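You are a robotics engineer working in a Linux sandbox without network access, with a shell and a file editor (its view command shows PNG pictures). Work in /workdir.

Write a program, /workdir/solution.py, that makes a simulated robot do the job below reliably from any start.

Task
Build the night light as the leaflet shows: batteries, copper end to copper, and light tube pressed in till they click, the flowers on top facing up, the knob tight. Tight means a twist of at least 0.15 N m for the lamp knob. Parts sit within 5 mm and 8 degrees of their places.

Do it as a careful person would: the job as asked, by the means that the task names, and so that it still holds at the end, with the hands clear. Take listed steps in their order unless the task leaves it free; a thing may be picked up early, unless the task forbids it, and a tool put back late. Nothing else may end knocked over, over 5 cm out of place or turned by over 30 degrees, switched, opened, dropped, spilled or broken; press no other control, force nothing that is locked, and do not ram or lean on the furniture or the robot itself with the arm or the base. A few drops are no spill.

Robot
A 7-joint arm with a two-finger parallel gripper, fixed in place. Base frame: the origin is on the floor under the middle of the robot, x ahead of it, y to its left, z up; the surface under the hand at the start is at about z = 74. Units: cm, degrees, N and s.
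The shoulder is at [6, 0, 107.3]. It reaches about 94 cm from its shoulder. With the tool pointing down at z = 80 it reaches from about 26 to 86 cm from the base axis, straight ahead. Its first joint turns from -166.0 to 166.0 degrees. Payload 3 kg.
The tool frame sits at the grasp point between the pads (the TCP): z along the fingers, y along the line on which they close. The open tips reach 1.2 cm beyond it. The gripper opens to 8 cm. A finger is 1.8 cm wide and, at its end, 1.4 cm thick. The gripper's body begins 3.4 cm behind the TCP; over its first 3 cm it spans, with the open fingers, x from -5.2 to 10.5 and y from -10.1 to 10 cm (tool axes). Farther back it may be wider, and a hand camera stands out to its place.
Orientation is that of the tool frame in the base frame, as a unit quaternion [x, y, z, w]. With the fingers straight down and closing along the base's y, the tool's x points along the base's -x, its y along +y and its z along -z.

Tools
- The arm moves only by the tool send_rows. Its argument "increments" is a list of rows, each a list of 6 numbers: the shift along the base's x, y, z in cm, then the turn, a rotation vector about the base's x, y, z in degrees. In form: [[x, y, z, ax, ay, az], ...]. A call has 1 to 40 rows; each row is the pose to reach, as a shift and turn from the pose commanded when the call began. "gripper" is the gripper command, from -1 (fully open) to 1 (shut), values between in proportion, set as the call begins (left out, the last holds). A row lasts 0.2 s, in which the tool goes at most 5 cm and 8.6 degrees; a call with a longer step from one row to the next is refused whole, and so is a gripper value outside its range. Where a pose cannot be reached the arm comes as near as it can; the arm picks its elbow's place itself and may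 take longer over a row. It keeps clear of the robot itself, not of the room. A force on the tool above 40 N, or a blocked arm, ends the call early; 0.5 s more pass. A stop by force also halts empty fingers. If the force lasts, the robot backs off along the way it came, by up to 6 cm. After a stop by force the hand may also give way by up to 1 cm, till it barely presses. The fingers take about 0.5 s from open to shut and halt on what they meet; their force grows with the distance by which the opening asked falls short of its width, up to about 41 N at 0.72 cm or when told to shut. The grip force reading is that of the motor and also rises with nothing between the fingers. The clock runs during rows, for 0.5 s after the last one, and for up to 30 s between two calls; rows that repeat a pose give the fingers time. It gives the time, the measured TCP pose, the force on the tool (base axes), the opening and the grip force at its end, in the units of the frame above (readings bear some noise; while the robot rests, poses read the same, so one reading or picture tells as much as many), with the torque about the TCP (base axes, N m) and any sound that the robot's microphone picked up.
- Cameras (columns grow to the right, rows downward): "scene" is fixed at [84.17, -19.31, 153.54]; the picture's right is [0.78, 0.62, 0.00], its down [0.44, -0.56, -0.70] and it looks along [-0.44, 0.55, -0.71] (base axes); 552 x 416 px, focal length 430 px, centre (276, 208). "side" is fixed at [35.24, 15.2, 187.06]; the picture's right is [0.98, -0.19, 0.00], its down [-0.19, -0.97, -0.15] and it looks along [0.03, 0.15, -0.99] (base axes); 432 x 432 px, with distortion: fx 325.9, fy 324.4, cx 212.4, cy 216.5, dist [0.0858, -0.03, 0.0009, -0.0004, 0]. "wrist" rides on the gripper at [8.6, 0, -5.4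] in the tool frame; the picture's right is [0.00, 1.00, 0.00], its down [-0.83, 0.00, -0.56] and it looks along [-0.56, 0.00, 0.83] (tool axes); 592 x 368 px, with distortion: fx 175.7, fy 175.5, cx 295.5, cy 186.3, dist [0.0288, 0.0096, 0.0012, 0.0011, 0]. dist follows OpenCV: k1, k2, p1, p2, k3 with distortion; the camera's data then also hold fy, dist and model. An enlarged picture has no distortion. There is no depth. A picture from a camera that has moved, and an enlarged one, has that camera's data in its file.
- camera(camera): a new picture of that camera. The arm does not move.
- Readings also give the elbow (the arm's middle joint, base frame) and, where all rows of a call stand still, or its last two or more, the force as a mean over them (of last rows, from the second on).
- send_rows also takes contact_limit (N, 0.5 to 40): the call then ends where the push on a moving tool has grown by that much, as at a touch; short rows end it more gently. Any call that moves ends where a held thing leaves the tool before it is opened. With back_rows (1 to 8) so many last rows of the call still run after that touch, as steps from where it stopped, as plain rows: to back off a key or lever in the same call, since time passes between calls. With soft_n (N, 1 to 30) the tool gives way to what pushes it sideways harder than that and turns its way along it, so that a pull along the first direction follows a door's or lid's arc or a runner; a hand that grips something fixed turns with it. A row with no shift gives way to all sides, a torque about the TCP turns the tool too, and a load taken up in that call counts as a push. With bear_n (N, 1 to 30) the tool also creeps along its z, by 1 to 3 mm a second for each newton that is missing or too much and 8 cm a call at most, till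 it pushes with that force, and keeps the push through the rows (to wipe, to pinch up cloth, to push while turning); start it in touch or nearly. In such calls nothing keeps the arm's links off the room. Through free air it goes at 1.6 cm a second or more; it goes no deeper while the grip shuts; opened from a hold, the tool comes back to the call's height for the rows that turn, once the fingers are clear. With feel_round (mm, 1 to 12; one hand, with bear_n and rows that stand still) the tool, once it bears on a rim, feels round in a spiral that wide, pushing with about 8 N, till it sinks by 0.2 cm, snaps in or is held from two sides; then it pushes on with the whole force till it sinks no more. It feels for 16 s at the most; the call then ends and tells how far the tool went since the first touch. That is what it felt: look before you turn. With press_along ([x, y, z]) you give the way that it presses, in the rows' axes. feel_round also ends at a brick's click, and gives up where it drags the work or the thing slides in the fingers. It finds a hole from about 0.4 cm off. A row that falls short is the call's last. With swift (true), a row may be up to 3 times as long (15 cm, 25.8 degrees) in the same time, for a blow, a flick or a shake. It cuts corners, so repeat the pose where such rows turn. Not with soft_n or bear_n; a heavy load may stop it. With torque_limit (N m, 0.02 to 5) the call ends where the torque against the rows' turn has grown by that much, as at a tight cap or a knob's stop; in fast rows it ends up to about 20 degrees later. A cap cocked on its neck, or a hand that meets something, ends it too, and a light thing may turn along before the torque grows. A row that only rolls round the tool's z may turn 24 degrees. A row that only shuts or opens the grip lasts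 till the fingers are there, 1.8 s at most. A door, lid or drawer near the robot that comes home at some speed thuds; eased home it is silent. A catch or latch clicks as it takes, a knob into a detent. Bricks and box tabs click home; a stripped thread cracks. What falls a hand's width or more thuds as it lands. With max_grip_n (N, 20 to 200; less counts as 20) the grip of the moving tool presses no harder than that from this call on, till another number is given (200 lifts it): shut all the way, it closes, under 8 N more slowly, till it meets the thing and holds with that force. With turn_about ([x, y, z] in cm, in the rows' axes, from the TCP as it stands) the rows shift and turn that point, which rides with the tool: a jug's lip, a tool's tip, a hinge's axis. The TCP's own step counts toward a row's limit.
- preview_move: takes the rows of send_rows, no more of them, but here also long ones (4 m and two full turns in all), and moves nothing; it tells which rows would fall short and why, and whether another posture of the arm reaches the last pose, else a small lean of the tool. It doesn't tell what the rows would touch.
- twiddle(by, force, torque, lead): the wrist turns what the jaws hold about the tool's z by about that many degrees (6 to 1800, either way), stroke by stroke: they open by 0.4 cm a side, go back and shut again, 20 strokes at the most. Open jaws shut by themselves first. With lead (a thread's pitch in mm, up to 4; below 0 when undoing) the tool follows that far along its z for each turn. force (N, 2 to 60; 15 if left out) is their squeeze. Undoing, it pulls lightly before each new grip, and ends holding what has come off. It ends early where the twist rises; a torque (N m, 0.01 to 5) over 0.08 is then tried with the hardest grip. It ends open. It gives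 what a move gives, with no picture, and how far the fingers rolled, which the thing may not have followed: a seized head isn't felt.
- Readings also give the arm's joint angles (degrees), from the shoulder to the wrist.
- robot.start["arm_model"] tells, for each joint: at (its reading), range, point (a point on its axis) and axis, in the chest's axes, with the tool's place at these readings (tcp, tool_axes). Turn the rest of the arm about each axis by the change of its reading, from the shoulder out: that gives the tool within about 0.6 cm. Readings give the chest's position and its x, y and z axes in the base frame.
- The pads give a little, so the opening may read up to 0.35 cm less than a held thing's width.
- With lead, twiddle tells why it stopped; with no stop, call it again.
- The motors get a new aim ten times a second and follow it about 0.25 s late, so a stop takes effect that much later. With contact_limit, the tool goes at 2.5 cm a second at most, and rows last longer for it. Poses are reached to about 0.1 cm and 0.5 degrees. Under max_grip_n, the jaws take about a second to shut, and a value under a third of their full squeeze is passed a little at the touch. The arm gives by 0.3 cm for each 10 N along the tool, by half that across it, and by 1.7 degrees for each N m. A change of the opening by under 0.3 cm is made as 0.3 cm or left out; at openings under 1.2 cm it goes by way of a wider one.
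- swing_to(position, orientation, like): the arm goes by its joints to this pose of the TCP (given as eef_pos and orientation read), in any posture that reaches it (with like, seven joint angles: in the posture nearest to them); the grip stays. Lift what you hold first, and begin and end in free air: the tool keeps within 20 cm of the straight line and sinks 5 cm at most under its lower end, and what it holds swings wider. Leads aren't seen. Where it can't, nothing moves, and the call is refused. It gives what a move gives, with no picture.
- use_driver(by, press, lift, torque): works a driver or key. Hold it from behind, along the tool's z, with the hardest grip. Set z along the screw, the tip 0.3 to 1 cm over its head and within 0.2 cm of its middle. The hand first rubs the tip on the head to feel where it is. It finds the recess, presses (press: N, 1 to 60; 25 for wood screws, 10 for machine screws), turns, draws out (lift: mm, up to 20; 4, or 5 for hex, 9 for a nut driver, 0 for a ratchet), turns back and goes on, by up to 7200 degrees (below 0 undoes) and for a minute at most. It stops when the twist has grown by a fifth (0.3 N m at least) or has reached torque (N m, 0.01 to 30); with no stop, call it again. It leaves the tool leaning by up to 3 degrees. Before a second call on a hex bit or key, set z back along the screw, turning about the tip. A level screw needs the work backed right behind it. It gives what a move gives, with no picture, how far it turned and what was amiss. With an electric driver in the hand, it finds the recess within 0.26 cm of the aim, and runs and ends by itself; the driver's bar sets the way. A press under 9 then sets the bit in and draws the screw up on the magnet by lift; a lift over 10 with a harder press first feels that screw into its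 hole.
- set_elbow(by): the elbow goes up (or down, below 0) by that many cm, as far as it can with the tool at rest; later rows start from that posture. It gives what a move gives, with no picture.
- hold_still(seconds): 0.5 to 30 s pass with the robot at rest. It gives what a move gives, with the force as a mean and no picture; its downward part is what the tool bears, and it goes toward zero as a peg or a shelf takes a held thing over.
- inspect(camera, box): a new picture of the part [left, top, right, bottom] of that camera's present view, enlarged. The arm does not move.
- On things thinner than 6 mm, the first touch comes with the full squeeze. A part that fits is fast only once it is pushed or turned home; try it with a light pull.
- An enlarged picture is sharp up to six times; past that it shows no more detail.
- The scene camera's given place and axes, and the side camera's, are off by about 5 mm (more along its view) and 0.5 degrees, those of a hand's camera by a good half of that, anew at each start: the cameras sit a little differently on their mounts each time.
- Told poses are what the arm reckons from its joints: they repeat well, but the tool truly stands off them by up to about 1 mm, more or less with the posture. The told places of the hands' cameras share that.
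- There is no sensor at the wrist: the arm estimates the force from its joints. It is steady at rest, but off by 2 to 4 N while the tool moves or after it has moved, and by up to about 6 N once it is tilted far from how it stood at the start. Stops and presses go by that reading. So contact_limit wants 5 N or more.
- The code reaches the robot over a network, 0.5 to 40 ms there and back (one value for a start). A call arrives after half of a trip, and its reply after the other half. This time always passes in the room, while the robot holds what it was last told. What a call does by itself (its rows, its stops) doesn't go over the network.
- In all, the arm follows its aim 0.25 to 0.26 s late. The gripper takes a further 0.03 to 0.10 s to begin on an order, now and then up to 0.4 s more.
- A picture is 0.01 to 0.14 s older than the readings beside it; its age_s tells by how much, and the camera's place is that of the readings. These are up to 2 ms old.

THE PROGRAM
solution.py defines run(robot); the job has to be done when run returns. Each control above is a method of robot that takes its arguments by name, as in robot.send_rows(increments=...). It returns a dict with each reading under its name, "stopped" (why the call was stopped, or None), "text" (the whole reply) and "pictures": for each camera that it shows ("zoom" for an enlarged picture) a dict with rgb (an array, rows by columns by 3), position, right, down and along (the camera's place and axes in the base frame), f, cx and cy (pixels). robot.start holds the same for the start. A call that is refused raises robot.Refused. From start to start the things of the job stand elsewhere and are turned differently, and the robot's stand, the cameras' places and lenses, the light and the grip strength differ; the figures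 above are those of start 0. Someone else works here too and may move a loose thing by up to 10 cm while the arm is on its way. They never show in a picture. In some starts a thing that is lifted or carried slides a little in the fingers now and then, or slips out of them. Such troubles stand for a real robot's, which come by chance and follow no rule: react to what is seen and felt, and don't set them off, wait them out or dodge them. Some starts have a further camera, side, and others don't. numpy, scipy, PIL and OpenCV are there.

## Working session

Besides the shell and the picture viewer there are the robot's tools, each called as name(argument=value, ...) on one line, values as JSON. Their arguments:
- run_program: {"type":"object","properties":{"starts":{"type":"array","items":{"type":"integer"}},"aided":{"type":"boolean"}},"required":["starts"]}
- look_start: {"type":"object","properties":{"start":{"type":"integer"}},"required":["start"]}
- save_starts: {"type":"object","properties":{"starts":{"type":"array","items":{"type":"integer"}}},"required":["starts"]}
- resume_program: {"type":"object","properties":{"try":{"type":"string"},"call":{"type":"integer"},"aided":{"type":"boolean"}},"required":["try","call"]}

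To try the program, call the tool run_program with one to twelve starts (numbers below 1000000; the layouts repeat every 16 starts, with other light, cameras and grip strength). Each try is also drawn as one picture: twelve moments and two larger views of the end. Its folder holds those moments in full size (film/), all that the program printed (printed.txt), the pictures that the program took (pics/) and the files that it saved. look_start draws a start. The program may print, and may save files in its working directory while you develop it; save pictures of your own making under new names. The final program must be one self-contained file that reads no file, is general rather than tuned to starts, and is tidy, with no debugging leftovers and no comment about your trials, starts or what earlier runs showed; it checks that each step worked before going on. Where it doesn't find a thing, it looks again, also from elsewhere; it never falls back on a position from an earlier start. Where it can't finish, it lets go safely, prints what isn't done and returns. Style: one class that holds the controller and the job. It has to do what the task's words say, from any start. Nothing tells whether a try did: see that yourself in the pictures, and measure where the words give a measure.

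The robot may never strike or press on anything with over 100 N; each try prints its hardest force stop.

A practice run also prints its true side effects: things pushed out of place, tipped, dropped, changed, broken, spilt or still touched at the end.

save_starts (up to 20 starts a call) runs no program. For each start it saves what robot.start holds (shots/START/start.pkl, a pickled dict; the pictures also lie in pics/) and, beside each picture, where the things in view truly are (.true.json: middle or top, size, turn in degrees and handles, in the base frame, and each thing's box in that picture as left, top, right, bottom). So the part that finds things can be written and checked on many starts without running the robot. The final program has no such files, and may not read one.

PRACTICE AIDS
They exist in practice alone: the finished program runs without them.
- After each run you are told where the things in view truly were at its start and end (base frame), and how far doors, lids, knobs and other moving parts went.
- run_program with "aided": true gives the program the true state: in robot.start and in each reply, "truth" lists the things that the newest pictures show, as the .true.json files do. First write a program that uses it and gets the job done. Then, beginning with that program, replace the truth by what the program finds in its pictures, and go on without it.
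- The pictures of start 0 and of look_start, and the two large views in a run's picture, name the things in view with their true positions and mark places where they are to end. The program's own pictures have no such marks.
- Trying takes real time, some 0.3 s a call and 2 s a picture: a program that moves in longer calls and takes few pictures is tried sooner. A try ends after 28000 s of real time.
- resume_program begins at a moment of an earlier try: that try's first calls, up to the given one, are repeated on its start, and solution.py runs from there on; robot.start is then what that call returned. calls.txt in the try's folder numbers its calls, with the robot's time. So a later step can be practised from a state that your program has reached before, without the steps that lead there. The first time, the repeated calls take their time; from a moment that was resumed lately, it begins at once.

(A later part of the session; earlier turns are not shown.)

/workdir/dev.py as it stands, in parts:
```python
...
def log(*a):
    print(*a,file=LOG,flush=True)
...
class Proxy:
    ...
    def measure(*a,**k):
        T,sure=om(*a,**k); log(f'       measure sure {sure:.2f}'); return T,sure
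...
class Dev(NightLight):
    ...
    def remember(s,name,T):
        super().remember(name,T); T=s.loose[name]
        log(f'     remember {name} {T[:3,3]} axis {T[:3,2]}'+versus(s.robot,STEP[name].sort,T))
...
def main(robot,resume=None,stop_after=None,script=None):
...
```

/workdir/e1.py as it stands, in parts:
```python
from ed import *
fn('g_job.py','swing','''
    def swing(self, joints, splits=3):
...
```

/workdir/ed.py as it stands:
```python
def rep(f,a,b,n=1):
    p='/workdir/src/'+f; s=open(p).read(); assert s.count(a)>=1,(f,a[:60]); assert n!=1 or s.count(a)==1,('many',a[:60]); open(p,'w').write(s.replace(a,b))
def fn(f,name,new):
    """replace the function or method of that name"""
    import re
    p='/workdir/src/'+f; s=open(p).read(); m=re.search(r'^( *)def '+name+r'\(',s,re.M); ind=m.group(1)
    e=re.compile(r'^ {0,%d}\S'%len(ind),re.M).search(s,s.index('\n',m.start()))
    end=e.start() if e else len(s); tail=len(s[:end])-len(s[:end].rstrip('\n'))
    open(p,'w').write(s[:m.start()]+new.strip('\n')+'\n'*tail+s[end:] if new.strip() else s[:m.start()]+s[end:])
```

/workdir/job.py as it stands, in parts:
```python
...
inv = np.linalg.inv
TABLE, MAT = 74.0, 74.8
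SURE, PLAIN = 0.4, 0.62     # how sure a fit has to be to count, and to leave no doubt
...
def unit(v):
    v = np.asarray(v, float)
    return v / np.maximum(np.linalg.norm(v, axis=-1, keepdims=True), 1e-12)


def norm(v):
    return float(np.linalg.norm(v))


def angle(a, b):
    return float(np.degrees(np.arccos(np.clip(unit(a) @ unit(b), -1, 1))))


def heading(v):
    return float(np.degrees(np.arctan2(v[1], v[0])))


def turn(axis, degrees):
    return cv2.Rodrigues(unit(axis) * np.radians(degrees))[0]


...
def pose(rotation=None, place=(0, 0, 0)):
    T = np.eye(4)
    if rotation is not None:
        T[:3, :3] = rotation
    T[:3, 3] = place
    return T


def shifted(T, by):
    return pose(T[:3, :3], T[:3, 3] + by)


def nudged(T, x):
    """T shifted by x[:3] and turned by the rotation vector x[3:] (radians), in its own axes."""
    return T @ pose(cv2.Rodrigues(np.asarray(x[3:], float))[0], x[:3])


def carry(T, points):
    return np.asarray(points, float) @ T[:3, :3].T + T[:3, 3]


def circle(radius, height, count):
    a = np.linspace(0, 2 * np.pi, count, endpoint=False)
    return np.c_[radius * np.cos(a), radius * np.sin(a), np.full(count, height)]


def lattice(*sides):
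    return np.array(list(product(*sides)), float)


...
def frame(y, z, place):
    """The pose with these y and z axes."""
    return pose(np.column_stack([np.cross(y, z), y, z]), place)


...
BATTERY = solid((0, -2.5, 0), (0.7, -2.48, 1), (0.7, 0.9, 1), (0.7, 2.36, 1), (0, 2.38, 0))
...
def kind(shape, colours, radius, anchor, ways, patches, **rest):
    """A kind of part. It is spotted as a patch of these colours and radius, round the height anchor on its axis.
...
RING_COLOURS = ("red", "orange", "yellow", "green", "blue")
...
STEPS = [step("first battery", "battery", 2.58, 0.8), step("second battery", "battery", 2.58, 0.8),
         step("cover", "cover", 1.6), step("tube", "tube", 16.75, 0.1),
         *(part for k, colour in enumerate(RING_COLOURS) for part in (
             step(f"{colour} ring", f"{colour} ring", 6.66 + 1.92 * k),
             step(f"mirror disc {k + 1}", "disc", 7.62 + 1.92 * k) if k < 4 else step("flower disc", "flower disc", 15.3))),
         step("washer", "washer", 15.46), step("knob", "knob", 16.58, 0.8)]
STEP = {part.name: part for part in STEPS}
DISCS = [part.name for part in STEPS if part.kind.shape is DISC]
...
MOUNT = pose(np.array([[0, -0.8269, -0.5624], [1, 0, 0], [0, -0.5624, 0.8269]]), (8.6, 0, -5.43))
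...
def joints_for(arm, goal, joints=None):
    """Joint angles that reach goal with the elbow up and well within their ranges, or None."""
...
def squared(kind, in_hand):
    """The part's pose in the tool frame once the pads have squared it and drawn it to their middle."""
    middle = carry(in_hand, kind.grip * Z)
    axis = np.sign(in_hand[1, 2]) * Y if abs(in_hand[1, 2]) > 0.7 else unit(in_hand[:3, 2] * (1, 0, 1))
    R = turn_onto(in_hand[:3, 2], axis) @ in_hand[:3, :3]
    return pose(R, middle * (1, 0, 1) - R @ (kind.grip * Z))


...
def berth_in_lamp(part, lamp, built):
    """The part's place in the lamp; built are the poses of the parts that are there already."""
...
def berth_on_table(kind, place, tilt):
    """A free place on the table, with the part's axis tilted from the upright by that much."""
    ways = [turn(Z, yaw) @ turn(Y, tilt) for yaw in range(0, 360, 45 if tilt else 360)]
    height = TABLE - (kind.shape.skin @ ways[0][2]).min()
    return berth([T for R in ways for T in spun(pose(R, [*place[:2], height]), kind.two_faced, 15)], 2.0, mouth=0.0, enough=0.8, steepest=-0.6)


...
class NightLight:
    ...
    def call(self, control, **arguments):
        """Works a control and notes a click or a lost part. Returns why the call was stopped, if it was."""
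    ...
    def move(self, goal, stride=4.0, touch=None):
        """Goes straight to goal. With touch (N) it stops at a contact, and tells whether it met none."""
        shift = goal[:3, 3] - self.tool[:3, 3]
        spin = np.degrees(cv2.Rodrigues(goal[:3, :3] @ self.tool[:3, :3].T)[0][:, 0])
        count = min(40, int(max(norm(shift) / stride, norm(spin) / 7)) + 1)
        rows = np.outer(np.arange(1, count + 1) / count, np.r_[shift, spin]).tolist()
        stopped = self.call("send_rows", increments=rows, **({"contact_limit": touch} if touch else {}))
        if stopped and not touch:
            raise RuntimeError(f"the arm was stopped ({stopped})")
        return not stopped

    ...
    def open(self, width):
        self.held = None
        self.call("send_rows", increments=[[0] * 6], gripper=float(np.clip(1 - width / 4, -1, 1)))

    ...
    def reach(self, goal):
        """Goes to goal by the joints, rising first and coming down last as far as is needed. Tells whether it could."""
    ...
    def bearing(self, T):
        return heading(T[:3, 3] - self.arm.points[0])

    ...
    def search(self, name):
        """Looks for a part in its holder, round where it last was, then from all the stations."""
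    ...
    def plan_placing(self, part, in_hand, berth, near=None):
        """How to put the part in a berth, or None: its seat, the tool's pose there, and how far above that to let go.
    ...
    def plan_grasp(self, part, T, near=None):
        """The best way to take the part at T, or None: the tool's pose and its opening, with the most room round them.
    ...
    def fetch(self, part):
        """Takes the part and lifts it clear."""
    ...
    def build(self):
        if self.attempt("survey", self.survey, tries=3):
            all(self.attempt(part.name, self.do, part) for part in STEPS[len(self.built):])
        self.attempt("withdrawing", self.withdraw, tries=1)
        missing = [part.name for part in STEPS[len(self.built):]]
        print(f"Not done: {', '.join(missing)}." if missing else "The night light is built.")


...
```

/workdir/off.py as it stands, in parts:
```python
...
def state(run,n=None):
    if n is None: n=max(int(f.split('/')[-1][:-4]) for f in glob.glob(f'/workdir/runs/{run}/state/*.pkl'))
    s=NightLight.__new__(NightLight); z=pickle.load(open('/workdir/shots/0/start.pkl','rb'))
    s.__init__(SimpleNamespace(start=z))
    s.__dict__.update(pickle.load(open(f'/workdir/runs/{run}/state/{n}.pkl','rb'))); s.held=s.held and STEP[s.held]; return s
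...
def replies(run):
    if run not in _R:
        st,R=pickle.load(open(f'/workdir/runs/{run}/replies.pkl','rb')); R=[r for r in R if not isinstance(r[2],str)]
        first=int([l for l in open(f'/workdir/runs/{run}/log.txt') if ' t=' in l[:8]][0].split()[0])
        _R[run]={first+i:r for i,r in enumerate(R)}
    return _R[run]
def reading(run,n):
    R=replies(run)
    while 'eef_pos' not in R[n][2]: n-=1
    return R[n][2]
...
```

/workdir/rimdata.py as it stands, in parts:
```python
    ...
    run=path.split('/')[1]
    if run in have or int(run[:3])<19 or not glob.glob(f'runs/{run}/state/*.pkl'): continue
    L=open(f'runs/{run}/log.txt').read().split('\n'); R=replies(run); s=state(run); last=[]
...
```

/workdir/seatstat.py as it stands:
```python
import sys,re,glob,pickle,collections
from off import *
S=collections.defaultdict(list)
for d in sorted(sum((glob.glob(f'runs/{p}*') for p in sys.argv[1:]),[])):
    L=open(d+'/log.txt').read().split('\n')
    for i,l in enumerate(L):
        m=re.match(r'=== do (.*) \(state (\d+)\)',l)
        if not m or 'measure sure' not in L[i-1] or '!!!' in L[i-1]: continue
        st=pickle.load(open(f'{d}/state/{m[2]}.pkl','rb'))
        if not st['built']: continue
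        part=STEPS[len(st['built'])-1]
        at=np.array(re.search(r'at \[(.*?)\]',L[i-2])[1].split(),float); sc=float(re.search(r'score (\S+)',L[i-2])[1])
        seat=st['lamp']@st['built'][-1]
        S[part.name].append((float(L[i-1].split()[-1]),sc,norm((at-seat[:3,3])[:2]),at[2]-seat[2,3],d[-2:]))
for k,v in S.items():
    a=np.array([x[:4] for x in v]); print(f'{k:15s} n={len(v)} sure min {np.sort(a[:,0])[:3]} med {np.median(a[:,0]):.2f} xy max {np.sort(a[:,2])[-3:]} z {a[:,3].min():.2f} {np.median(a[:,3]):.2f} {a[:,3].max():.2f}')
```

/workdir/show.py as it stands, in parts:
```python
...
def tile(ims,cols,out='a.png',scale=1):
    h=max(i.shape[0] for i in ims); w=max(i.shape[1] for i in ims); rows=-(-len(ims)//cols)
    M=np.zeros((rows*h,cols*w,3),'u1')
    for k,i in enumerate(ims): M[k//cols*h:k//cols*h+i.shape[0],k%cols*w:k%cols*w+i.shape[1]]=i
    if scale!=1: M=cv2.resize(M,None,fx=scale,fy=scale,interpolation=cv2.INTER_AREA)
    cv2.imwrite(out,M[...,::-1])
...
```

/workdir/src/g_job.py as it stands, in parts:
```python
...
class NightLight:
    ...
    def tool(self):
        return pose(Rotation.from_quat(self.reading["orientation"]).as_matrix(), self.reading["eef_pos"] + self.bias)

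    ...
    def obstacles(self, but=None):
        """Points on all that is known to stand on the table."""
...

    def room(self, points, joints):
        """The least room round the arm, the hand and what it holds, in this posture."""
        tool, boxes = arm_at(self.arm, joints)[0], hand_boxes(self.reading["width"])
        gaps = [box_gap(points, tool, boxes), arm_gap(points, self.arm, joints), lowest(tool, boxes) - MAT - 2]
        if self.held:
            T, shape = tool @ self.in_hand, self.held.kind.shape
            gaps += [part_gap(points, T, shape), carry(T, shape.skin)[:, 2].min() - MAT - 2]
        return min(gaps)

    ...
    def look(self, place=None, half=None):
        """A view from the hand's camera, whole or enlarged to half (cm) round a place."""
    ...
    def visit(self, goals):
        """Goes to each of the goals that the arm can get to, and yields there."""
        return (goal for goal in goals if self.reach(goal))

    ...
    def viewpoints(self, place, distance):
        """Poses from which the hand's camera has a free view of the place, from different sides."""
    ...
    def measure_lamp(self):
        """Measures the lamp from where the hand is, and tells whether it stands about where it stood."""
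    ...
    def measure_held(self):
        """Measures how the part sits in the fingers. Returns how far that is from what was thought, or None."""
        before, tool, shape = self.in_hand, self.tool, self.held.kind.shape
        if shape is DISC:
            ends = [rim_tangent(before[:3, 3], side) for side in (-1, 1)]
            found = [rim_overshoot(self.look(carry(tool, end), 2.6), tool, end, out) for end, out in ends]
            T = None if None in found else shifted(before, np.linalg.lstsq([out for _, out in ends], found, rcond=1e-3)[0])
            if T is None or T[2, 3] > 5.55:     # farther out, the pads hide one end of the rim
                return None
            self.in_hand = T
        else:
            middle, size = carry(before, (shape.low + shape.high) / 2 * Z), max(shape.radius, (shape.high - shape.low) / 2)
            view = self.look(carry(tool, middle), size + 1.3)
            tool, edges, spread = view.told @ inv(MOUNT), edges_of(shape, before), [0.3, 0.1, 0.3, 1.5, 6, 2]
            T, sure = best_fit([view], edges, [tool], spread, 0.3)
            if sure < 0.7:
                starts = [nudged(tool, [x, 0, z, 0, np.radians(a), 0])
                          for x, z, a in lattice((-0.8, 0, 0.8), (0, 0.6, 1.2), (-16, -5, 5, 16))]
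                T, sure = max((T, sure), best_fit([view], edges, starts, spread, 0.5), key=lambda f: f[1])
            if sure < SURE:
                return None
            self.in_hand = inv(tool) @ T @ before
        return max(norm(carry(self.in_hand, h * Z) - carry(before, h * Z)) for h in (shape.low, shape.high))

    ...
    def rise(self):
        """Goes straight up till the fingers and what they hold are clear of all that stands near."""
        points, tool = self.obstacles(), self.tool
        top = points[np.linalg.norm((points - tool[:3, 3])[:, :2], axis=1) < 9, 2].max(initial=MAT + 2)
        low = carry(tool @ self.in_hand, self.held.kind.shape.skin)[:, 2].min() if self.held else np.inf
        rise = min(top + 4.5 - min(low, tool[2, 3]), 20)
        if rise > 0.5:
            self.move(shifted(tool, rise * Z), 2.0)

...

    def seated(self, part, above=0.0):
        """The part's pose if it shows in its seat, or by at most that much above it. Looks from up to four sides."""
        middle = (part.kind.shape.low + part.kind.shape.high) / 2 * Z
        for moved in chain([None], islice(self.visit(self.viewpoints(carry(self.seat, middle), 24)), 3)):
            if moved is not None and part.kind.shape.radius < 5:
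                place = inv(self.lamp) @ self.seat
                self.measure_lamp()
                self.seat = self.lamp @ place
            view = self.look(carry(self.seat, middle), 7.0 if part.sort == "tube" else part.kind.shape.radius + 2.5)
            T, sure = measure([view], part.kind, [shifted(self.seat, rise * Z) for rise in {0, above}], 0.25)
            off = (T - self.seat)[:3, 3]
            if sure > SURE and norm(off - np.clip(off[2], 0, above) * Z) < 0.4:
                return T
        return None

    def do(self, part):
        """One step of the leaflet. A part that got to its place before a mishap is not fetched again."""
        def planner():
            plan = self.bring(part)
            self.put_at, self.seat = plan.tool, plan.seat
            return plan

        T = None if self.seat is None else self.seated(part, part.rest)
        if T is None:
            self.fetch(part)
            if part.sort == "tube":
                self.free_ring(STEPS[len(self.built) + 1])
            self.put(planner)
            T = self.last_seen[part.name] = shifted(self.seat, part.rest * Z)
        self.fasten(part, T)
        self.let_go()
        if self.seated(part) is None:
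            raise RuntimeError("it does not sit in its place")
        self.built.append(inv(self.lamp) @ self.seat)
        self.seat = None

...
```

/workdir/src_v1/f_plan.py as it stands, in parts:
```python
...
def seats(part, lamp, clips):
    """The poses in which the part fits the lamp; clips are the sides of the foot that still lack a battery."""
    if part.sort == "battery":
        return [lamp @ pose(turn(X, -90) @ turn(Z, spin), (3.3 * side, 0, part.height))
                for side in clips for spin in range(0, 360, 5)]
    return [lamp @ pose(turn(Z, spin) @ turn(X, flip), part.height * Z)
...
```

View /workdir/a.png

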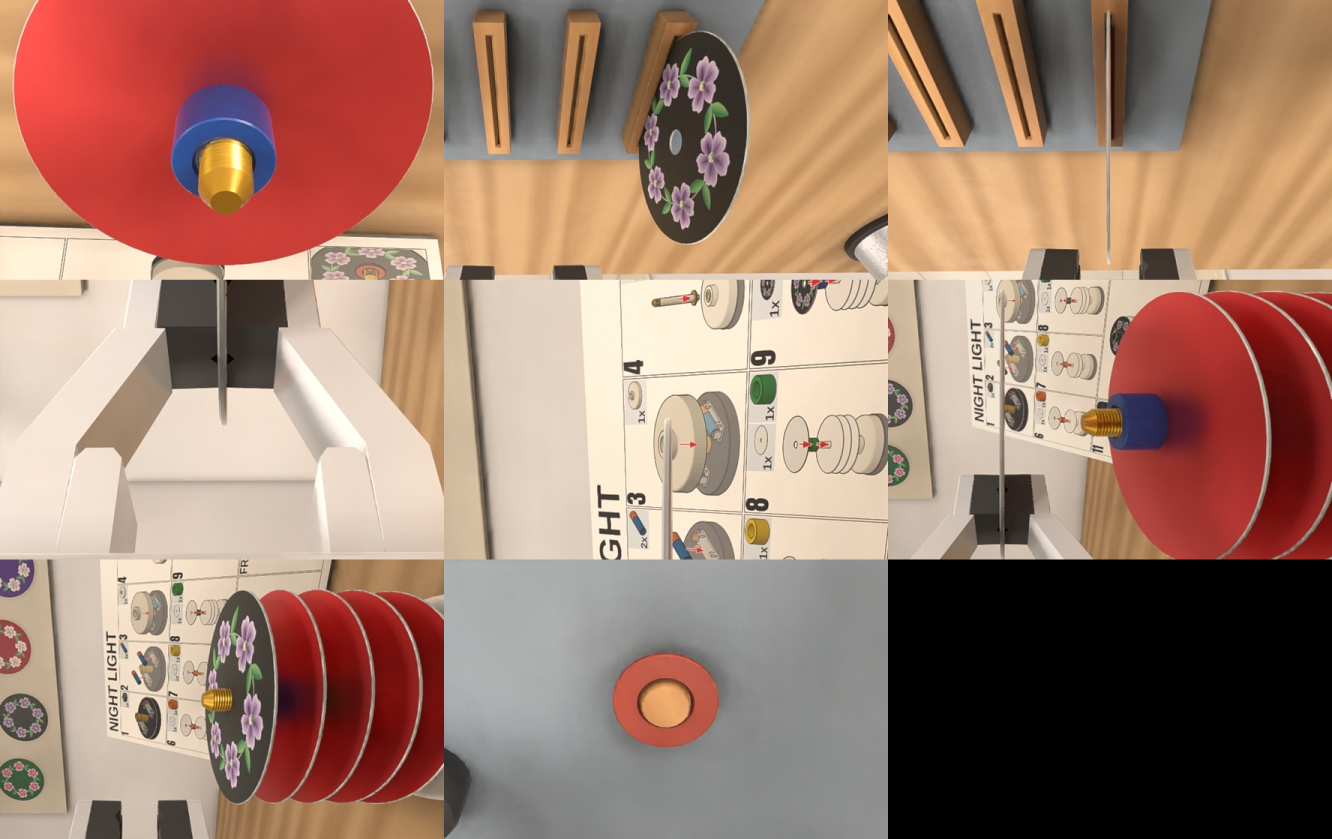

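```bash
cd /workdir; cat t6.py; cat ed.py build.sh; ls; python3 - <<'E'
import json,glob
for f in sorted(glob.glob('shots/0/pics/*.true.json'))[:1]:
    print(f); d=json.load(open(f)); print(json.dumps(d)[:1500])
E
```

```text
"""offline: can every part of every saved layout be taken (truth poses)?"""
from off import *
import json,time
def scene(n):
    st=pickle.load(open(f'shots/{n}/start.pkl','rb')); s=NightLight(SimpleNamespace(start=st)); T={}
    for f in glob.glob(f'shots/{n}/pics/*.true.json'):
        for t in json.load(open(f))['things']: T[(t['name'],tuple(t['centre']))]=t
    T=list(T.values()); bat=iter(['first battery','second battery']); discs=[]
    for t in T:
        c=np.array(t['centre']); R=turn(Z,t['yaw']); nm=t['name']
        if nm=='lamp foot': s.lamp=pose(R,[*c[:2],74])
        elif nm=='battery cover': s.remember('cover',pose(R,c-1.9*Z))
        elif nm=='lamp battery': s.remember(next(bat),pose(R@turn(X,-90),c))
        elif nm=='light tube': s.remember('tube',pose(R,c+6.2*Z))
        elif nm=='fibre washer': s.remember('washer',pose(R,c))
        elif 'ring' in nm: s.remember(nm,pose(R,c if t['tilt']<5 else [*c[:2],75.7]))
        elif 'disc' in nm: discs.append(t)
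    fl=np.array([t for t in discs if 'flower' in t['name']][0]['centre'])
    discs.sort(key=lambda t:-norm(t['centre']-fl)); z=unit(np.array(discs[0]['centre'])-fl)
    for t in discs:
        name=DISCS[4-int(round(norm(t['centre']-fl)/5.6))]; D=frame(Z,z,t['centre'])
        s.holders[name]=carry(D, lattice(np.linspace(-5, 5, 15), (-4.4,), (-1, 0, 1))); s.remember(name,D)
    return s
if __name__=='__main__':
  for n in map(int,sys.argv[1:]):
    s=scene(n); out=[]
    for part in STEPS:
        if part.name in s.loose:
            t0=time.time(); T=s.loose[part.name]
            try:
                G=s.plan_grasp(part,T)
                if G is None: raise RuntimeError
                g,o=G.tool,G.opening; ih=squared(part.kind,inv(g)@T); p=s.plan_placing(part,ih,berth_in_lamp(part,s.lamp,s.built))
                a=angle(g[:3,2],-Z); dt=time.time()-t0
                if p is None or a>15 or dt>3 or abs(o-span(part.kind,ih)-1.8)>.05: out.append(f'{part.name}: tilt {a:.0f} spare {o-span(part.kind,ih):.1f} room {G.room:.2f} z {ih[2,3]:.1f} {"" if p else "UNPLACEABLE"} {dt:.0f}s')
                if 0: print(part.name,p and (round(p.release,2),round(p.berth.entry,2),round(p.cost,1)))
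            except RuntimeError as e: out.append(f'{part.name}: FAIL')
            s.loose.pop(part.name,None)
        else: out.append(f'({part.name})') if part.name!='knob' else 0
        seats=berth_in_lamp(part,s.lamp,s.built).seats; s.built.append(inv(s.lamp)@seats[0])
    print(n,' | '.join(out),flush=True)
def rep(f,a,b,n=1):
    p='/workdir/src/'+f; s=open(p).read(); assert s.count(a)>=1,(f,a[:60]); assert n!=1 or s.count(a)==1,('many',a[:60]); open(p,'w').write(s.replace(a,b))
def fn(f,name,new):
    """replace the function or method of that name"""
    import re
    p='/workdir/src/'+f; s=open(p).read(); m=re.search(r'^( *)def '+name+r'\(',s,re.M); ind=m.group(1)
    e=re.compile(r'^ {0,%d}\S'%len(ind),re.M).search(s,s.index('\n',m.start()))
    end=e.start() if e else len(s); tail=len(s[:end])-len(s[:end].rstrip('\n'))
    open(p,'w').write(s[:m.start()]+new.strip('\n')+'\n'*tail+s[end:] if new.strip() else s[:m.start()]+s[end:])
cd /workdir; cat src/*.py > job.py
__pycache__
a.png
b.png
build.sh
cal0.py
cal1.pkl
cal1.py
cal2.pkl
cal2.py
col.py
core.py
data.py
dev.py
dev0.py
devsol.py
dims.py
e1.py
ed.py
ex.py
fallback1.py
fing.py
fits.py
grid.py
job.py
lg.sh
m0.png
m1.png
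mont.py
o1.txt
o2.txt
off.py
pics
rim.pkl
rimdata.py
rimshow.py
rimtest.py
rimtest2.py
runs
seatstat.py
sh.py
shots
show.py
solution.py
src
src_v1
start0
t1.py
t2.py
t3.py
t4.py
t5.py
t6.py
t7.py
t8.py
t9.py
t_cal.py
tab.py
shots/0/pics/000_scene.true.json
{"time_s": 0.0, "things": [{"name": "lamp foot", "centre": [46.0, 50.6, 76.7], "size": [12.2, 12.2, 5.5], "yaw": -118.0, "tilt": 0, "foot_top_z": [74.0, 79.5], "box": [306, 187, 353, 224]}, {"name": "battery cover", "centre": [27.0, 64.3, 76.7], "size": [11.8, 11.8, 3.8], "yaw": 143.0, "tilt": 0, "foot_top_z": [74.8, 78.6], "box": [281, 133, 321, 164]}, {"name": "red ring", "centre": [55.2, 15.3, 75.7], "size": [2.8, 2.7, 1.8], "yaw": 160.0, "tilt": 0, "foot_top_z": [74.8, 76.6], "box": [264, 310, 278, 327]}, {"name": "mirror disc", "centre": [64.7, 10.0, 81.2], "size": [12.0, 12.0, 0.1], "yaw": -44.0, "tilt": 90, "foot_top_z": [75.0, 87.4], "box": [289, 318, 301, 389]}, {"name": "orange ring", "centre": [59.4, 42.2, 74.9], "size": [2.8, 2.7, 1.8], "yaw": 59.0, "tilt": 0, "foot_top_z": [74.0, 75.8], "box": [351, 242, 364, 256]}, {"name": "mirror disc", "centre": [68.6, 14.1, 81.2], "size": [12.0, 12.0, 0.1], "yaw": -44.0, "tilt": 90, "foot_top_z": [75.0, 87.4], "box": [318, 314, 334, 385]}, {"name": "yellow ring", "centre": [60.2, 7.7, 75.4], "size": [2.8, 2.7, 1.8], "yaw": 100.0, "tilt": 24, "foot_top_z": [73.8, 77.0], "box": [258, 353, 275, 371]}, {"name": "mirror disc", "centre": [72.5, 18.1, 81.2], "size": [12.0, 12.0, 0.1], "yaw": -44.0, "tilt": 90, "foot_top_z": [75.0, 87.4], "box": [347, 310, 367, 380]}, {"name": "green ring", "centre": [62.7, 31.6, 75.7], "size": [2.8, 2.7, 1.8], "yaw": 0.0, "tilt": 0, "foot_top_z": [74.8, 76.6], "box": [339, 276, 353, 292]}, {"name":
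```

```bash
cd /workdir; export OMP_NUM_THREADS=1; cat > lay.py <<'E'
from t6 import *
COL={'red':(220,0,0),'orange':(255,140,0),'yellow':(200,200,0),'green':(0,160,0),'blue':(0,0,255),'first':(0,170,255),'second':(0,170,255),'cover':(150,150,150),'tube':(160,120,0),'washer':(255,0,255),'knob':(0,0,0),'mirror':(140,0,0),'flower':(90,0,120)}
def drawscene(s,title='',k=3.3):
    im=np.full((330,330,3),255,np.uint8); P=lambda p:(int((p[0]+2)*k),int(330-(p[1]+8)*k))
    for r in (40,60,80): cv2.circle(im,P(s.arm.points[0]),int(r*k),(225,225,225),1)
    for p in carry(s.lamp,FOOT.skin): cv2.circle(im,P(p),1,(60,60,60),-1)
    if s.leaflet is not None: cv2.line(im,P(carry(s.leaflet,(-21,0,0))),P(carry(s.leaflet,(21,0,0))),(0,0,0),2)
    for n,T in s.loose.items():
        for p in carry(T,STEP[n].kind.shape.skin): cv2.circle(im,P(p),1,COL[n.split()[0]],-1)
    cv2.putText(im,title,(4,320),0,.5,(0,0,0),1); cv2.rectangle(im,(0,0),(329,329),(0,0,0),1); return im
if __name__=='__main__':
    ims=[]; seen={}
    for d in sorted(glob.glob('runs/02[3459]_start*')):
        n=int(d.split('start')[1])%16; f=sorted(glob.glob(d+'/state/*.pkl'),key=lambda f:int(f.split('/')[-1][:-4]))
        if f: seen[n]=(d[5:],int(f[0].split('/')[-1][:-4]))
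    print(seen)
    for n in sorted(seen): ims.append(drawscene(state(*seen[n]),str(n)))
    show.tile(ims,4,'a.png',1)
E
python3 lay.py
```

```text
{0: ('029_start32', 39), 2: ('024_start2', 46), 3: ('029_start35', 41), 4: ('023_start4', 42), 6: ('029_start38', 42), 9: ('029_start41', 47), 1: ('029_start33', 40), 11: ('025_start11', 39), 12: ('029_start44', 44), 13: ('029_start45', 41), 14: ('029_start46', 45), 15: ('029_start47', 40), 5: ('029_start37', 40), 7: ('024_start7', 39), 8: ('029_start40', 42), 10: ('029_start42', 60)}
```

View /workdir/a.png

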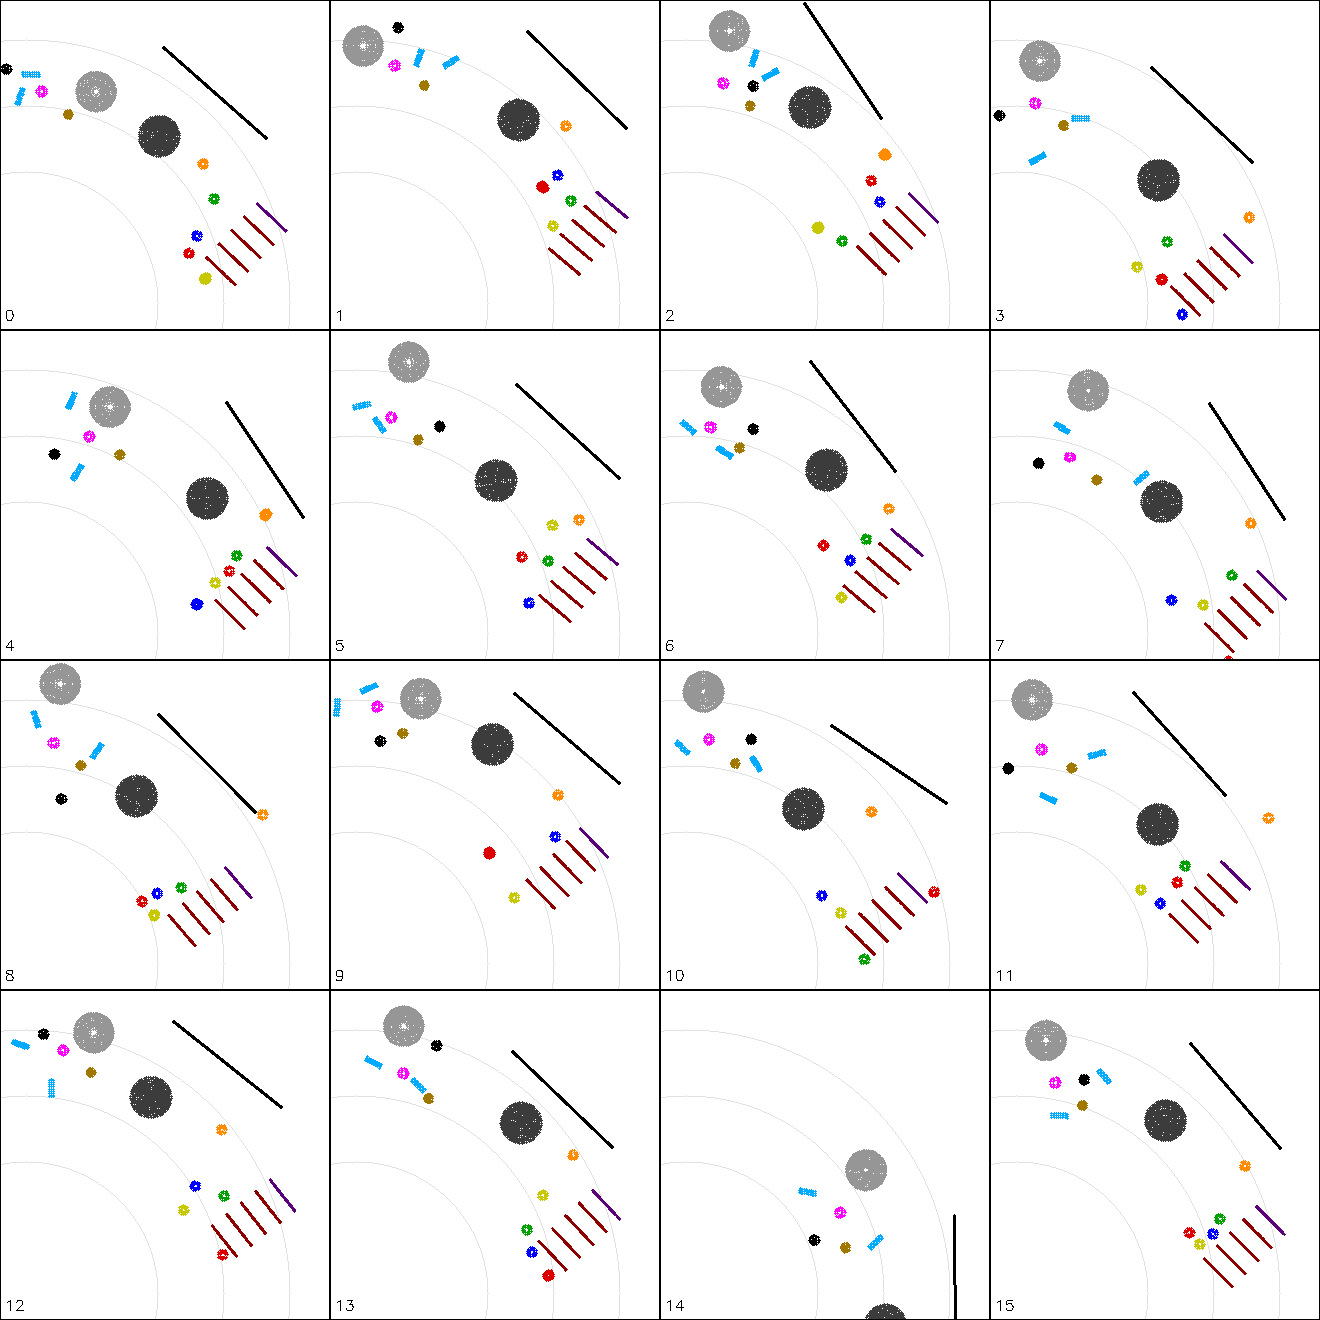

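```bash
cd /workdir; export OMP_NUM_THREADS=1
python3 - <<'E'
from ed import *
fn('g_job.py','seated','''
    def seated(self, part, above=0.0):
        """The part's pose if it shows in its seat, or by at most that much above it. Looks from up to four sides."""
        shape, place = part.kind.shape, inv(self.lamp) @ self.seat
        top = np.r_[self.seat[:2, 3], self.summit(self.seat, 2)]
        for moved in chain([None], islice(self.visit(self.viewpoints(top, 22)), 3)):
            if moved is not None and shape.radius < 5 and self.measure_lamp():
                self.seat = self.lamp @ place
            view = self.look(carry(self.seat, (shape.low + shape.high) / 2 * Z), max(shape.radius + 2.5, -0.6 * shape.low))
            T, sure = measure([view], part.kind, [shifted(self.seat, rise * Z) for rise in {0, above}], 0.25)
            off = (T - self.seat)[:3, 3]
            if sure > SURE and norm(off[:2]) < 0.6 and -0.45 < off[2] < above + 0.45:
                return T
        return None
''')
rep('g_job.py','''        if self.seated(part) is None:
            raise RuntimeError("it does not sit in its place")''','''        if not self.clicked and self.seated(part) is None:
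            raise RuntimeError("it does not sit in its place")''')
rep('g_job.py','''        points, tool = self.obstacles(), self.tool
        top = points[np.linalg.norm((points - tool[:3, 3])[:, :2], axis=1) < 9, 2].max(initial=MAT + 2)
        low = carry(tool @ self.in_hand, self.held.kind.shape.skin)[:, 2].min() if self.held else np.inf
        rise = min(top + 4.5 - min(low, tool[2, 3]), 20)''','''        tool = self.tool
        low = carry(tool @ self.in_hand, self.held.kind.shape.skin)[:, 2].min() if self.held else np.inf
        rise = min(self.summit(tool, 9) + 4.5 - min(low, tool[2, 3]), 20)''')
rep('g_job.py','''    def room(self, points, joints):''','''    def summit(self, T, radius):
        """The height of the tallest thing within radius of the upright through T."""
        points = self.obstacles()
        return points[np.linalg.norm((points - T[:3, 3])[:, :2], axis=1) < radius, 2].max(initial=MAT + 2)

    def room(self, points, joints):''')
rep('g_job.py','''            if sure < 0.7:
                starts = [nudged(tool, [x, 0, z, 0, np.radians(a), 0])
                          for x, z, a in lattice((-0.8, 0, 0.8), (0, 0.6, 1.2), (-16, -5, 5, 16))]
''','''            if sure < 0.7:
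                spins = [(0, a, 0) for a in (-16, -5, 5, 16)]
                if shape is BATTERY and abs(before[1, 2]) > 0.7:    # held by its ends, it may sit askew
                    spins, spread = lattice((-6, 6), (0,), (-6, 6)), [0.3, 0.1, 0.3, 6, 0.1, 6]
                starts = [nudged(tool, [x, 0, z, *np.radians(spin)]) for x, z, spin in product((-0.8, 0, 0.8), (0, 0.6, 1.2), spins)]
''')
E
sh build.sh; python3 - <<'E'
from off import *
import dev
run='029_start42'
for st,n,ih in((60,74,(-0.0,0,0.95)),(95,109,(-0.06,0,.92)),(95,112,(-0.06,0,.92))):
    s=state(run,st); v=view(run,n,s); s.reading=reading(run,n); s.held=STEPS[0]; s.in_hand=frame(X,Y,ih)
    s.look=lambda *a:v
    d=s.measure_held(); T=v.told@inv(MOUNT)@s.in_hand
    print(n,d,s.in_hand[:3,3],s.in_hand[:3,2],T[:3,3],T[:3,2],heading(T[:3,2])-90,[(t['centre'],t['yaw'],t['tilt']) for t in replies(run)[n][2]['truth'] if 'lamp batt' in t['name']])
E
```

```text
74 0.37240975869156934 [-0.01 -0.03  0.96] [ 0.04  0.99 -0.14] [44.51 48.02 84.08] [ 0.37 -0.92  0.14] -158.3100556617248 [([4.9, 65.0, 75.5], -134.0, 0), ([44.4, 47.9, 84.0], -159.0, 9)]
109 0.6588612841338227 [-0.04 -0.03  1.15] [-0.04  0.99 -0.17] [44.52 47.84 83.98] [ 0.3  -0.94  0.16] -162.55093505423037 [([4.9, 65.0, 75.5], -134.0, 0), ([44.4, 47.7, 83.9], -163.0, 11)]
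112 0.6504890077029923 [-0.03 -0.03  1.16] [-0.05  0.99 -0.16] [44.53 47.5  85.06] [ 0.3  -0.94  0.17] -162.48936831026703 [([4.9, 65.0, 75.5], -134.0, 0), ([44.4, 47.4, 85.0], -163.0, 11)]
```

```bash
cd /workdir; export OMP_NUM_THREADS=1; cat > t10.py <<'E'
"""offline: can dropped parts be taken and placed?"""
from off import *
import re,time
rng=np.random.default_rng(int(sys.argv[2]) if len(sys.argv)>2 else 0)
RUNS=['029_start32','029_start33','029_start35','029_start37','029_start40','029_start44','029_start46','029_start47']
def at_step(run,name):
    m=re.search(r'=== do %s \(state (\d+)\)'%name,open(f'runs/{run}/log.txt').read()); return state(run,int(m[1]))
CASES={'tube':('tube',93,lambda R:75.35-(R@(0,0,-11.1))[2]),'ring':('yellow ring',90,lambda R:75.4),'knob':('knob',90,lambda R:75.4),'knobup':('knob',180,lambda R:74.95),'washer':('washer',0,lambda R:74.1)}
name,tilt,zf=CASES[sys.argv[1]]; part=STEP[name]
for run in RUNS:
    s=at_step(run,name)
    for _ in range(50):
        home=s.last_seen[name][:3,3]; p=home+(s.lamp[:3,3]-home)*rng.uniform(.2,.7)+rng.normal(0,4,3); R=turn(Z,rng.uniform(0,360))@turn(Y,tilt)
        T=pose(R,[*p[:2],zf(R)])
        if cdist(carry(T,part.kind.shape.skin),s.obstacles(name)).min()>1.5: break
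    s.loose[name]=T; t0=time.time()
    G=s.plan_grasp(part,T); out=f'{run} r={norm((T[:3,3]-s.arm.points[0])[:2]):.0f} axis vs radial {(heading(T[:3,2])-s.bearing(T)+180)%360-180:.0f}: '
    if G is None: print(out,'NO GRASP'); continue
    ih=squared(part.kind,inv(G.tool)@T); s.loose.pop(name); p=s.plan_placing(part,ih,berth_in_lamp(part,s.lamp,s.built))
    out+=f'tilt {angle(G.tool[:3,2],-Z):.0f} room {G.room:.1f} cost {G.cost:.1f} in_hand {ih[:3,3]} {ih[:3,2]} '
    if p: out+=f'place tool z {p.tool[2,2]:.2f} release {p.release:.2f} cost {p.cost:.1f}'
    else:
        q=s.plan_placing(part,ih,berth_on_table(part.kind,s.arm.points[0]*(1,1,0)+turn(Z,s.bearing(s.lamp))@(50,0,74),0)); out+='UNPLACEABLE; aside '+str(q and round(q.tool[2,2],2))
    print(out,f'{time.time()-t0:.0f}s',flush=True)
E
(for c in tube ring washer; do echo $c; python3 t10.py $c; done > o1.txt 2>&1 &) ; for c in knob knobup; do echo $c; python3 t10.py $c; done; sleep 20; cat o1.txt
```

```text
knob
029_start32 r=65 axis vs radial -142: tilt 27 room 1.8 cost 4.1 in_hand [-0.09 -0.    0.96] [ 0.91  0.   -0.42] place tool z -0.42 release 0.80 cost 1.0 7s
029_start33 r=80 axis vs radial -82: tilt 11 room 2.4 cost 6.8 in_hand [ 0.1  -0.    0.63] [-1.    0.    0.09] UNPLACEABLE; aside None 14s
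029_start35 r=43 axis vs radial -153: tilt 30 room 3.3 cost 3.8 in_hand [0.09 0.   0.65] [-0.87 -0.   -0.5 ] place tool z -0.50 release 0.80 cost 1.2 7s
029_start37 r=63 axis vs radial 88: tilt 20 room 2.3 cost 2.3 in_hand [0.09 0.   0.63] [-0.94 -0.   -0.34] place tool z -0.34 release 0.80 cost 0.8 2s
029_start40 r=52 axis vs radial 155: tilt 40 room 2.3 cost 3.9 in_hand [ 0.08 -0.    0.66] [-0.77  0.   -0.64] place tool z -0.64 release 0.80 cost 3.6 6s
029_start44 r=73 axis vs radial 50: tilt 15 room 2.3 cost 2.5 in_hand [0.1  0.   0.63] [-0.97 -0.   -0.26] place tool z -0.26 release 0.80 cost 0.6 3s
029_start46 r=56 axis vs radial 132: tilt 20 room 2.1 cost 2.6 in_hand [ 0.09 -0.    0.63] [-0.94  0.   -0.34] place tool z -0.34 release 0.80 cost 0.8 4s
029_start47 r=77 axis vs radial -117: tilt 3 room 1.1 cost 8.3 in_hand [-0.05  0.    0.65] [-1.   -0.    0.03] UNPLACEABLE; aside None 36s
knobup
029_start32 r=65 axis vs radial -142: tilt 0 room 4.1 cost 4.5 in_hand [ 0.  -0.   0.5] [0. 0. 1.] UNPLACEABLE; aside None 31s
029_start33 r=80 axis vs radial -82: tilt 15 room 1.4 cost 7.4 in_hand [-0.03 -0.    0.59] [0.26 0.   0.97] UNPLACEABLE; aside None 36s
029_start35 r=43 axis vs radial -153: tilt 0 room 3.3 cost 4.6 in_hand [0.  0.  0.5] [-0.  0.  1.] UNPLACEABLE; aside None 41s
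029_start37 r=63 axis vs radial 88: tilt 0 room 2.7 cost 4.6 in_hand [-0.   0.   0.5] [-0.  0.  1.] UNPLACEABLE; aside None 36s
029_start40 r=52 axis vs radial 155: tilt 0 room 1.5 cost 4.6 in_hand [ 0.  -0.   0.5] [-0.  0.  1.] UNPLACEABLE; aside None 28s
029_start44 r=69 axis vs radial 157: tilt 0 room 2.2 cost 4.7 in_hand [0.  0.  0.5] [0. 0. 1.] UNPLACEABLE; aside None 20s
029_start46 r=50 axis vs radial -173: tilt 0 room 3.3 cost 4.6 in_hand [ 0.  -0.   0.5] [-0.  0.  1.] UNPLACEABLE; aside None 28s
029_start47 r=66 axis vs radial 63: tilt 0 room 3.1 cost 4.5 in_hand [ 0.  -0.   0.5] [0. 0. 1.] UNPLACEABLE; aside None 33s
tube
029_start32 r=62 axis vs radial -132: tilt 3 room 2.9 cost 1.0 in_hand [3.1 0.  0.6] [1. 0. 0.] place tool z -0.00 release 0.10 cost 0.2 0s
029_start33 r=77 axis vs radial -78: tilt 3 room 1.6 cost 1.2 in_hand [ 3.1 -0.   0.6] [ 1. -0. -0.] place tool z -0.00 release 0.10 cost 0.2 0s
029_start35 r=47 axis vs radial -144: tilt 10 room 1.5 cost 3.9 in_hand [3.1  0.   0.88] [1. 0. 0.] place tool z -0.00 release 0.10 cost 0.1 1s
029_start37 r=59 axis vs radial 86: tilt 3 room 3.3 cost 1.3 in_hand [ 3.1 -0.   0.6] [ 1. -0. -0.] place tool z -0.00 release 0.10 cost 0.2 0s
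029_start40 r=61 axis vs radial 156: tilt 21 room 0.6 cost 7.0 in_hand [ 3.2  -0.    1.49] [ 1.   -0.    0.05] place tool z 0.05 release 0.10 cost 0.2 5s
029_start44 r=65 axis vs radial 166: tilt 6 room 1.5 cost 1.2 in_hand [ 2.92 -0.    0.55] [ 1.   -0.   -0.04] place tool z -0.04 release 0.10 cost 0.2 1s
029_start46 r=54 axis vs radial -171: tilt 10 room 1.3 cost 3.3 in_hand [ 3.1  -0.    0.96] [ 1. -0. -0.] place tool z 0.00 release 0.10 cost 0.1 1s
029_start47 r=61 axis vs radial 64: tilt 13 room 2.9 cost 1.7 in_hand [-3.05 -0.    0.06] [-0.98 -0.   -0.17] place tool z -0.17 release 0.10 cost 0.4 1s
ring
029_start32 r=57 axis vs radial -102: tilt 0 room 3.4 cost 0.9 in_hand [0.  0.  0.6] [ 1.  0. -0.] place tool z -0.00 release 5.20 cost 0.8 1s
029_start33 r=75 axis vs radial -63: tilt 18 room 1.5 cost 3.2 in_hand [0.   0.   0.78] [ 0.97  0.   -0.26] place tool z -0.26 release 3.40 cost 1.0 2s
029_start35 r=45 axis vs radial -121: tilt 7 room 0.3 cost 5.1 in_hand [ 0.13 -0.    0.62] [ 0.99 -0.   -0.13] place tool z -0.13 release 4.60 cost 0.8 10s
029_start37 r=63 axis vs radial 118: tilt 0 room 3.2 cost 1.0 in_hand [-0.  -0.   0.6] [-1. -0. -0.] place tool z -0.00 release 5.20 cost 0.7 0s
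029_start40 r=42 axis vs radial -162: tilt 0 room 1.1 cost 1.7 in_hand [-0.   0.   0.6] [ 1. -0. -0.] place tool z -0.00 release 5.20 cost 0.7 1s
029_start44 r=60 axis vs radial 143: tilt 10 room 1.2 cost 2.5 in_hand [0.  0.  0.6] [ 1. -0.  0.] place tool z -0.00 release 5.20 cost 0.7 1s
029_start46 r=63 axis vs radial 166: tilt 13 room 0.7 cost 4.1 in_hand [ 0.03 -0.    0.75] [ 0.99 -0.    0.11] place tool z 0.11 release 5.95 cost 0.9 4s
029_start47 r=72 axis vs radial -101: tilt 20 room 1.3 cost 2.6 in_hand [-0.   0.   0.6] [ 0.94 -0.   -0.34] place tool z -0.34 release 2.50 cost 1.1 1s
washer
029_start32 r=64 axis vs radial -69: tilt 0 room 3.5 cost 1.8 in_hand [0.   0.   1.22] [ 0.  0. -1.] place tool z -1.00 release 0.04 cost 0.0 1s
029_start33 r=77 axis vs radial -57: tilt 10 room 1.3 cost 3.7 in_hand [-0.    0.    1.38] [-0.17  0.   -0.98] place tool z -0.98 release 0.04 cost 0.7 4s
029_start35 r=47 axis vs radial -52: tilt 0 room 1.7 cost 1.8 in_hand [0.   0.   1.22] [ 0.  0. -1.] place tool z -1.00 release 0.04 cost 0.1 1s
029_start37 r=61 axis vs radial -73: tilt 0 room 0.3 cost 7.4 in_hand [-0.    0.    1.22] [ 0.  0. -1.] place tool z -1.00 release 0.04 cost 0.0 6s
029_start40 r=64 axis vs radial -72: tilt 2 room 0.9 cost 3.5 in_hand [-0.19  0.    1.29] [-0.04 -0.   -1.  ] place tool z -1.00 release 0.04 cost 0.2 7s
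029_start44 r=67 axis vs radial -74: tilt 2 room 1.0 cost 3.1 in_hand [-0.17 -0.    1.28] [ 0.03  0.   -1.  ] place tool z -1.00 release 0.04 cost 0.1 5s
029_start46 r=53 axis vs radial -6: tilt 0 room 1.6 cost 1.9 in_hand [ 0.   -0.    1.22] [ 0.  0. -1.] place tool z -1.00 release 0.04 cost 0.1 1s
029_start47 r=63 axis vs radial -70: tilt 0 room 0.6 cost 4.1 in_hand [0.   0.   1.22] [ 0.  0. -1.] place tool z -1.00 release 0.04 cost 0.1 7s
```

```bash
cd /workdir; export OMP_NUM_THREADS=1; cat > stress.py <<'E'
"""Practice only: lets parts fall and spoils what the program believes, to exercise its recovery."""
import dev,zlib
from dev import *
def plan(s,P):
    rng=np.random.default_rng(zlib.crc32(repr(s.robot.start['eef_pos']).encode())+P.get('seed',0))
    rings=[f'{c} ring' for c in RING_COLOURS]
    drops=[n for n,p in P['drop'].items() if rng.random()<p]+list(rng.choice(rings,P.get('rings',0),replace=False))
    moves=list(rng.choice(['first battery','second battery','cover','knob']+rings,P.get('moves',0),replace=False))
    lamp=STEPS[rng.integers(len(STEPS))].name if rng.random()<P.get('lamp',0) else None
    print('drops',*drops,sep=','); print('moves',*moves,'lamp',lamp,sep=',')
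    return rng,drops,moves,lamp
def script(P):
  def go(s):
    rng,drops,moves,lamp=plan(s,P); fetch=s.fetch; todo=[lamp]
    def shift(T,lo,hi,spin):
        by=turn(Z,rng.uniform(0,360))@(rng.uniform(lo,hi),0,0); return pose(turn(Z,rng.uniform(-spin,spin))@T[:3,:3],T[:3,3]+by)
    def new(part):
        if part.name in moves and part.name in s.loose:
            moves.remove(part.name); s.loose[part.name]=s.last_seen[part.name]=shift(s.loose[part.name],3,9,90); log('*** MOVED',part.name)
        fetch(part)
        if part.name in todo:
            todo.clear(); s.lamp=shift(s.lamp,2,8,60); log('*** LAMP MOVED')
        if part.name in drops:
            drops.remove(part.name)
            for _ in range(20):
                p=s.tool[:3,3]+(s.lamp[:3,3]-s.tool[:3,3])*rng.uniform(0,.7); p[2]=s.tool[2,3]+rng.uniform(0,10)
                goal=pose(turn(turn(Z,rng.uniform(0,360))@X,rng.uniform(0,35))@s.tool[:3,:3],p); q=joints_for(s.arm,goal)
                if q is not None and s.room(s.obstacles(),q)>2 and s.reach(goal): break
            s.robot.send_rows(increments=[[0]*6]*3,gripper=float(np.clip(1-(s.reading['width']+.6)/4,-1,1)))
            log('*** DROPPED',part.name); s.call('send_rows',increments=[[0]*6],gripper=1.0)
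    s.fetch=new; s.build()
  return go
E
cat > solution.py <<'E'
import sys
sys.path.insert(0,'/workdir')
import dev,stress
def run(robot):
    dev.main(robot,script=stress.script(dict(drop={'first battery':.2,'second battery':.2,'cover':.25,'tube':.4,'washer':.7,'knob':.7},rings=2,moves=2,lamp=.6)))
E
cat > synth.py <<'E'
"""offline: random layouts like the known ones; can every part be taken and placed?"""
from off import *
import time,lay
BASE=[('029_start32',39),('024_start2',46),('029_start35',41),('023_start4',42),('029_start38',42),('029_start41',47),('029_start33',40),('025_start11',39),('029_start44',44),('029_start45',41),('029_start46',45),('029_start47',40),('029_start37',40),('024_start7',39),('029_start40',42),('029_start42',60)]
def make(seed):
    rng=np.random.default_rng(seed); s=state(*BASE[seed%16]); s.misses=[]
    rack=pose(s.homes[DISCS[0]][:3,:3],(s.homes[DISCS[0]][:3,3]+s.homes[DISCS[3]][:3,3])/2); s.slots=[s.homes[n] for n in DISCS]
    for n in ['first battery','second battery','knob']+[f'{c} ring' for c in RING_COLOURS if c!='orange']: s.loose.pop(n,None)
    left=unit((s.lamp-rack)[:3,3]@rack[:3,0]*rack[:3,0]); mid=(s.loose['tube'][:3,3]+s.loose['washer'][:3,3])/2
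    for n in ['first battery','second battery','knob']+[f'{c} ring' for c in RING_COLOURS if c!='orange']:
        for _ in range(500):
            R=turn(Z,rng.uniform(0,360))
            if 'ring' in n: p=rack[:3,3]+left*(rng.uniform(6,17) if rng.random()<.75 else rng.uniform(-8,6))+rack[:3,2]*rng.uniform(-17,17); z=75.7
            else: p=mid+turn(Z,rng.uniform(0,360))@(rng.uniform(0,13),0,0); z=75.5 if 'batt' in n else 75.8; R=R@turn(X,90) if 'batt' in n else R
            T=pose(R,[*p[:2],z]); sk=carry(T,STEP[n].kind.shape.skin)
            if cdist(sk[:,:2],s.obstacles()[:,:2]).min()>1.3 and norm((p-s.arm.points[0])[:2])<88: s.remember(n,T); break
    return s
def trial(s):
    out=[]
    for k,part in enumerate(STEPS):
        if part.name in s.loose:
            t0=time.time(); T=s.loose[part.name]; G=s.plan_grasp(part,T); note=''
            if G is None and 'ring' in part.name:
                waiting=[n for n in DISCS if n in s.loose]
                for n,slot in zip(waiting,s.slots): s.loose[n]=slot
                G=s.plan_grasp(part,T); note='(room made)'
            if G is None: out.append(f'{part.name}: FAIL')
            else:
                ih=squared(part.kind,inv(G.tool)@T); s.loose.pop(part.name); p=s.plan_placing(part,ih,berth_in_lamp(part,s.lamp,s.built))
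                if p is None or G.room<.3 or note: out.append(f'{part.name}{note}: room {G.room:.2f} cost {G.cost:.1f} {"" if p else "aside"}')
            s.loose.pop(part.name,None)
        s.built.append(inv(s.lamp)@berth_in_lamp(part,s.lamp,s.built).seats[0])
    return out
if __name__=='__main__':
    for seed in range(int(sys.argv[1]),int(sys.argv[2])):
        t0=time.time(); print(seed,' | '.join(trial(make(seed))),f'{time.time()-t0:.0f}s',flush=True)
E
nohup nice python3 synth.py 0 80 > synth1.txt 2>&1 &
sleep 45; cat synth1.txt
```

```text
0 first battery: room 1.42 cost 5.4 aside 24s
```

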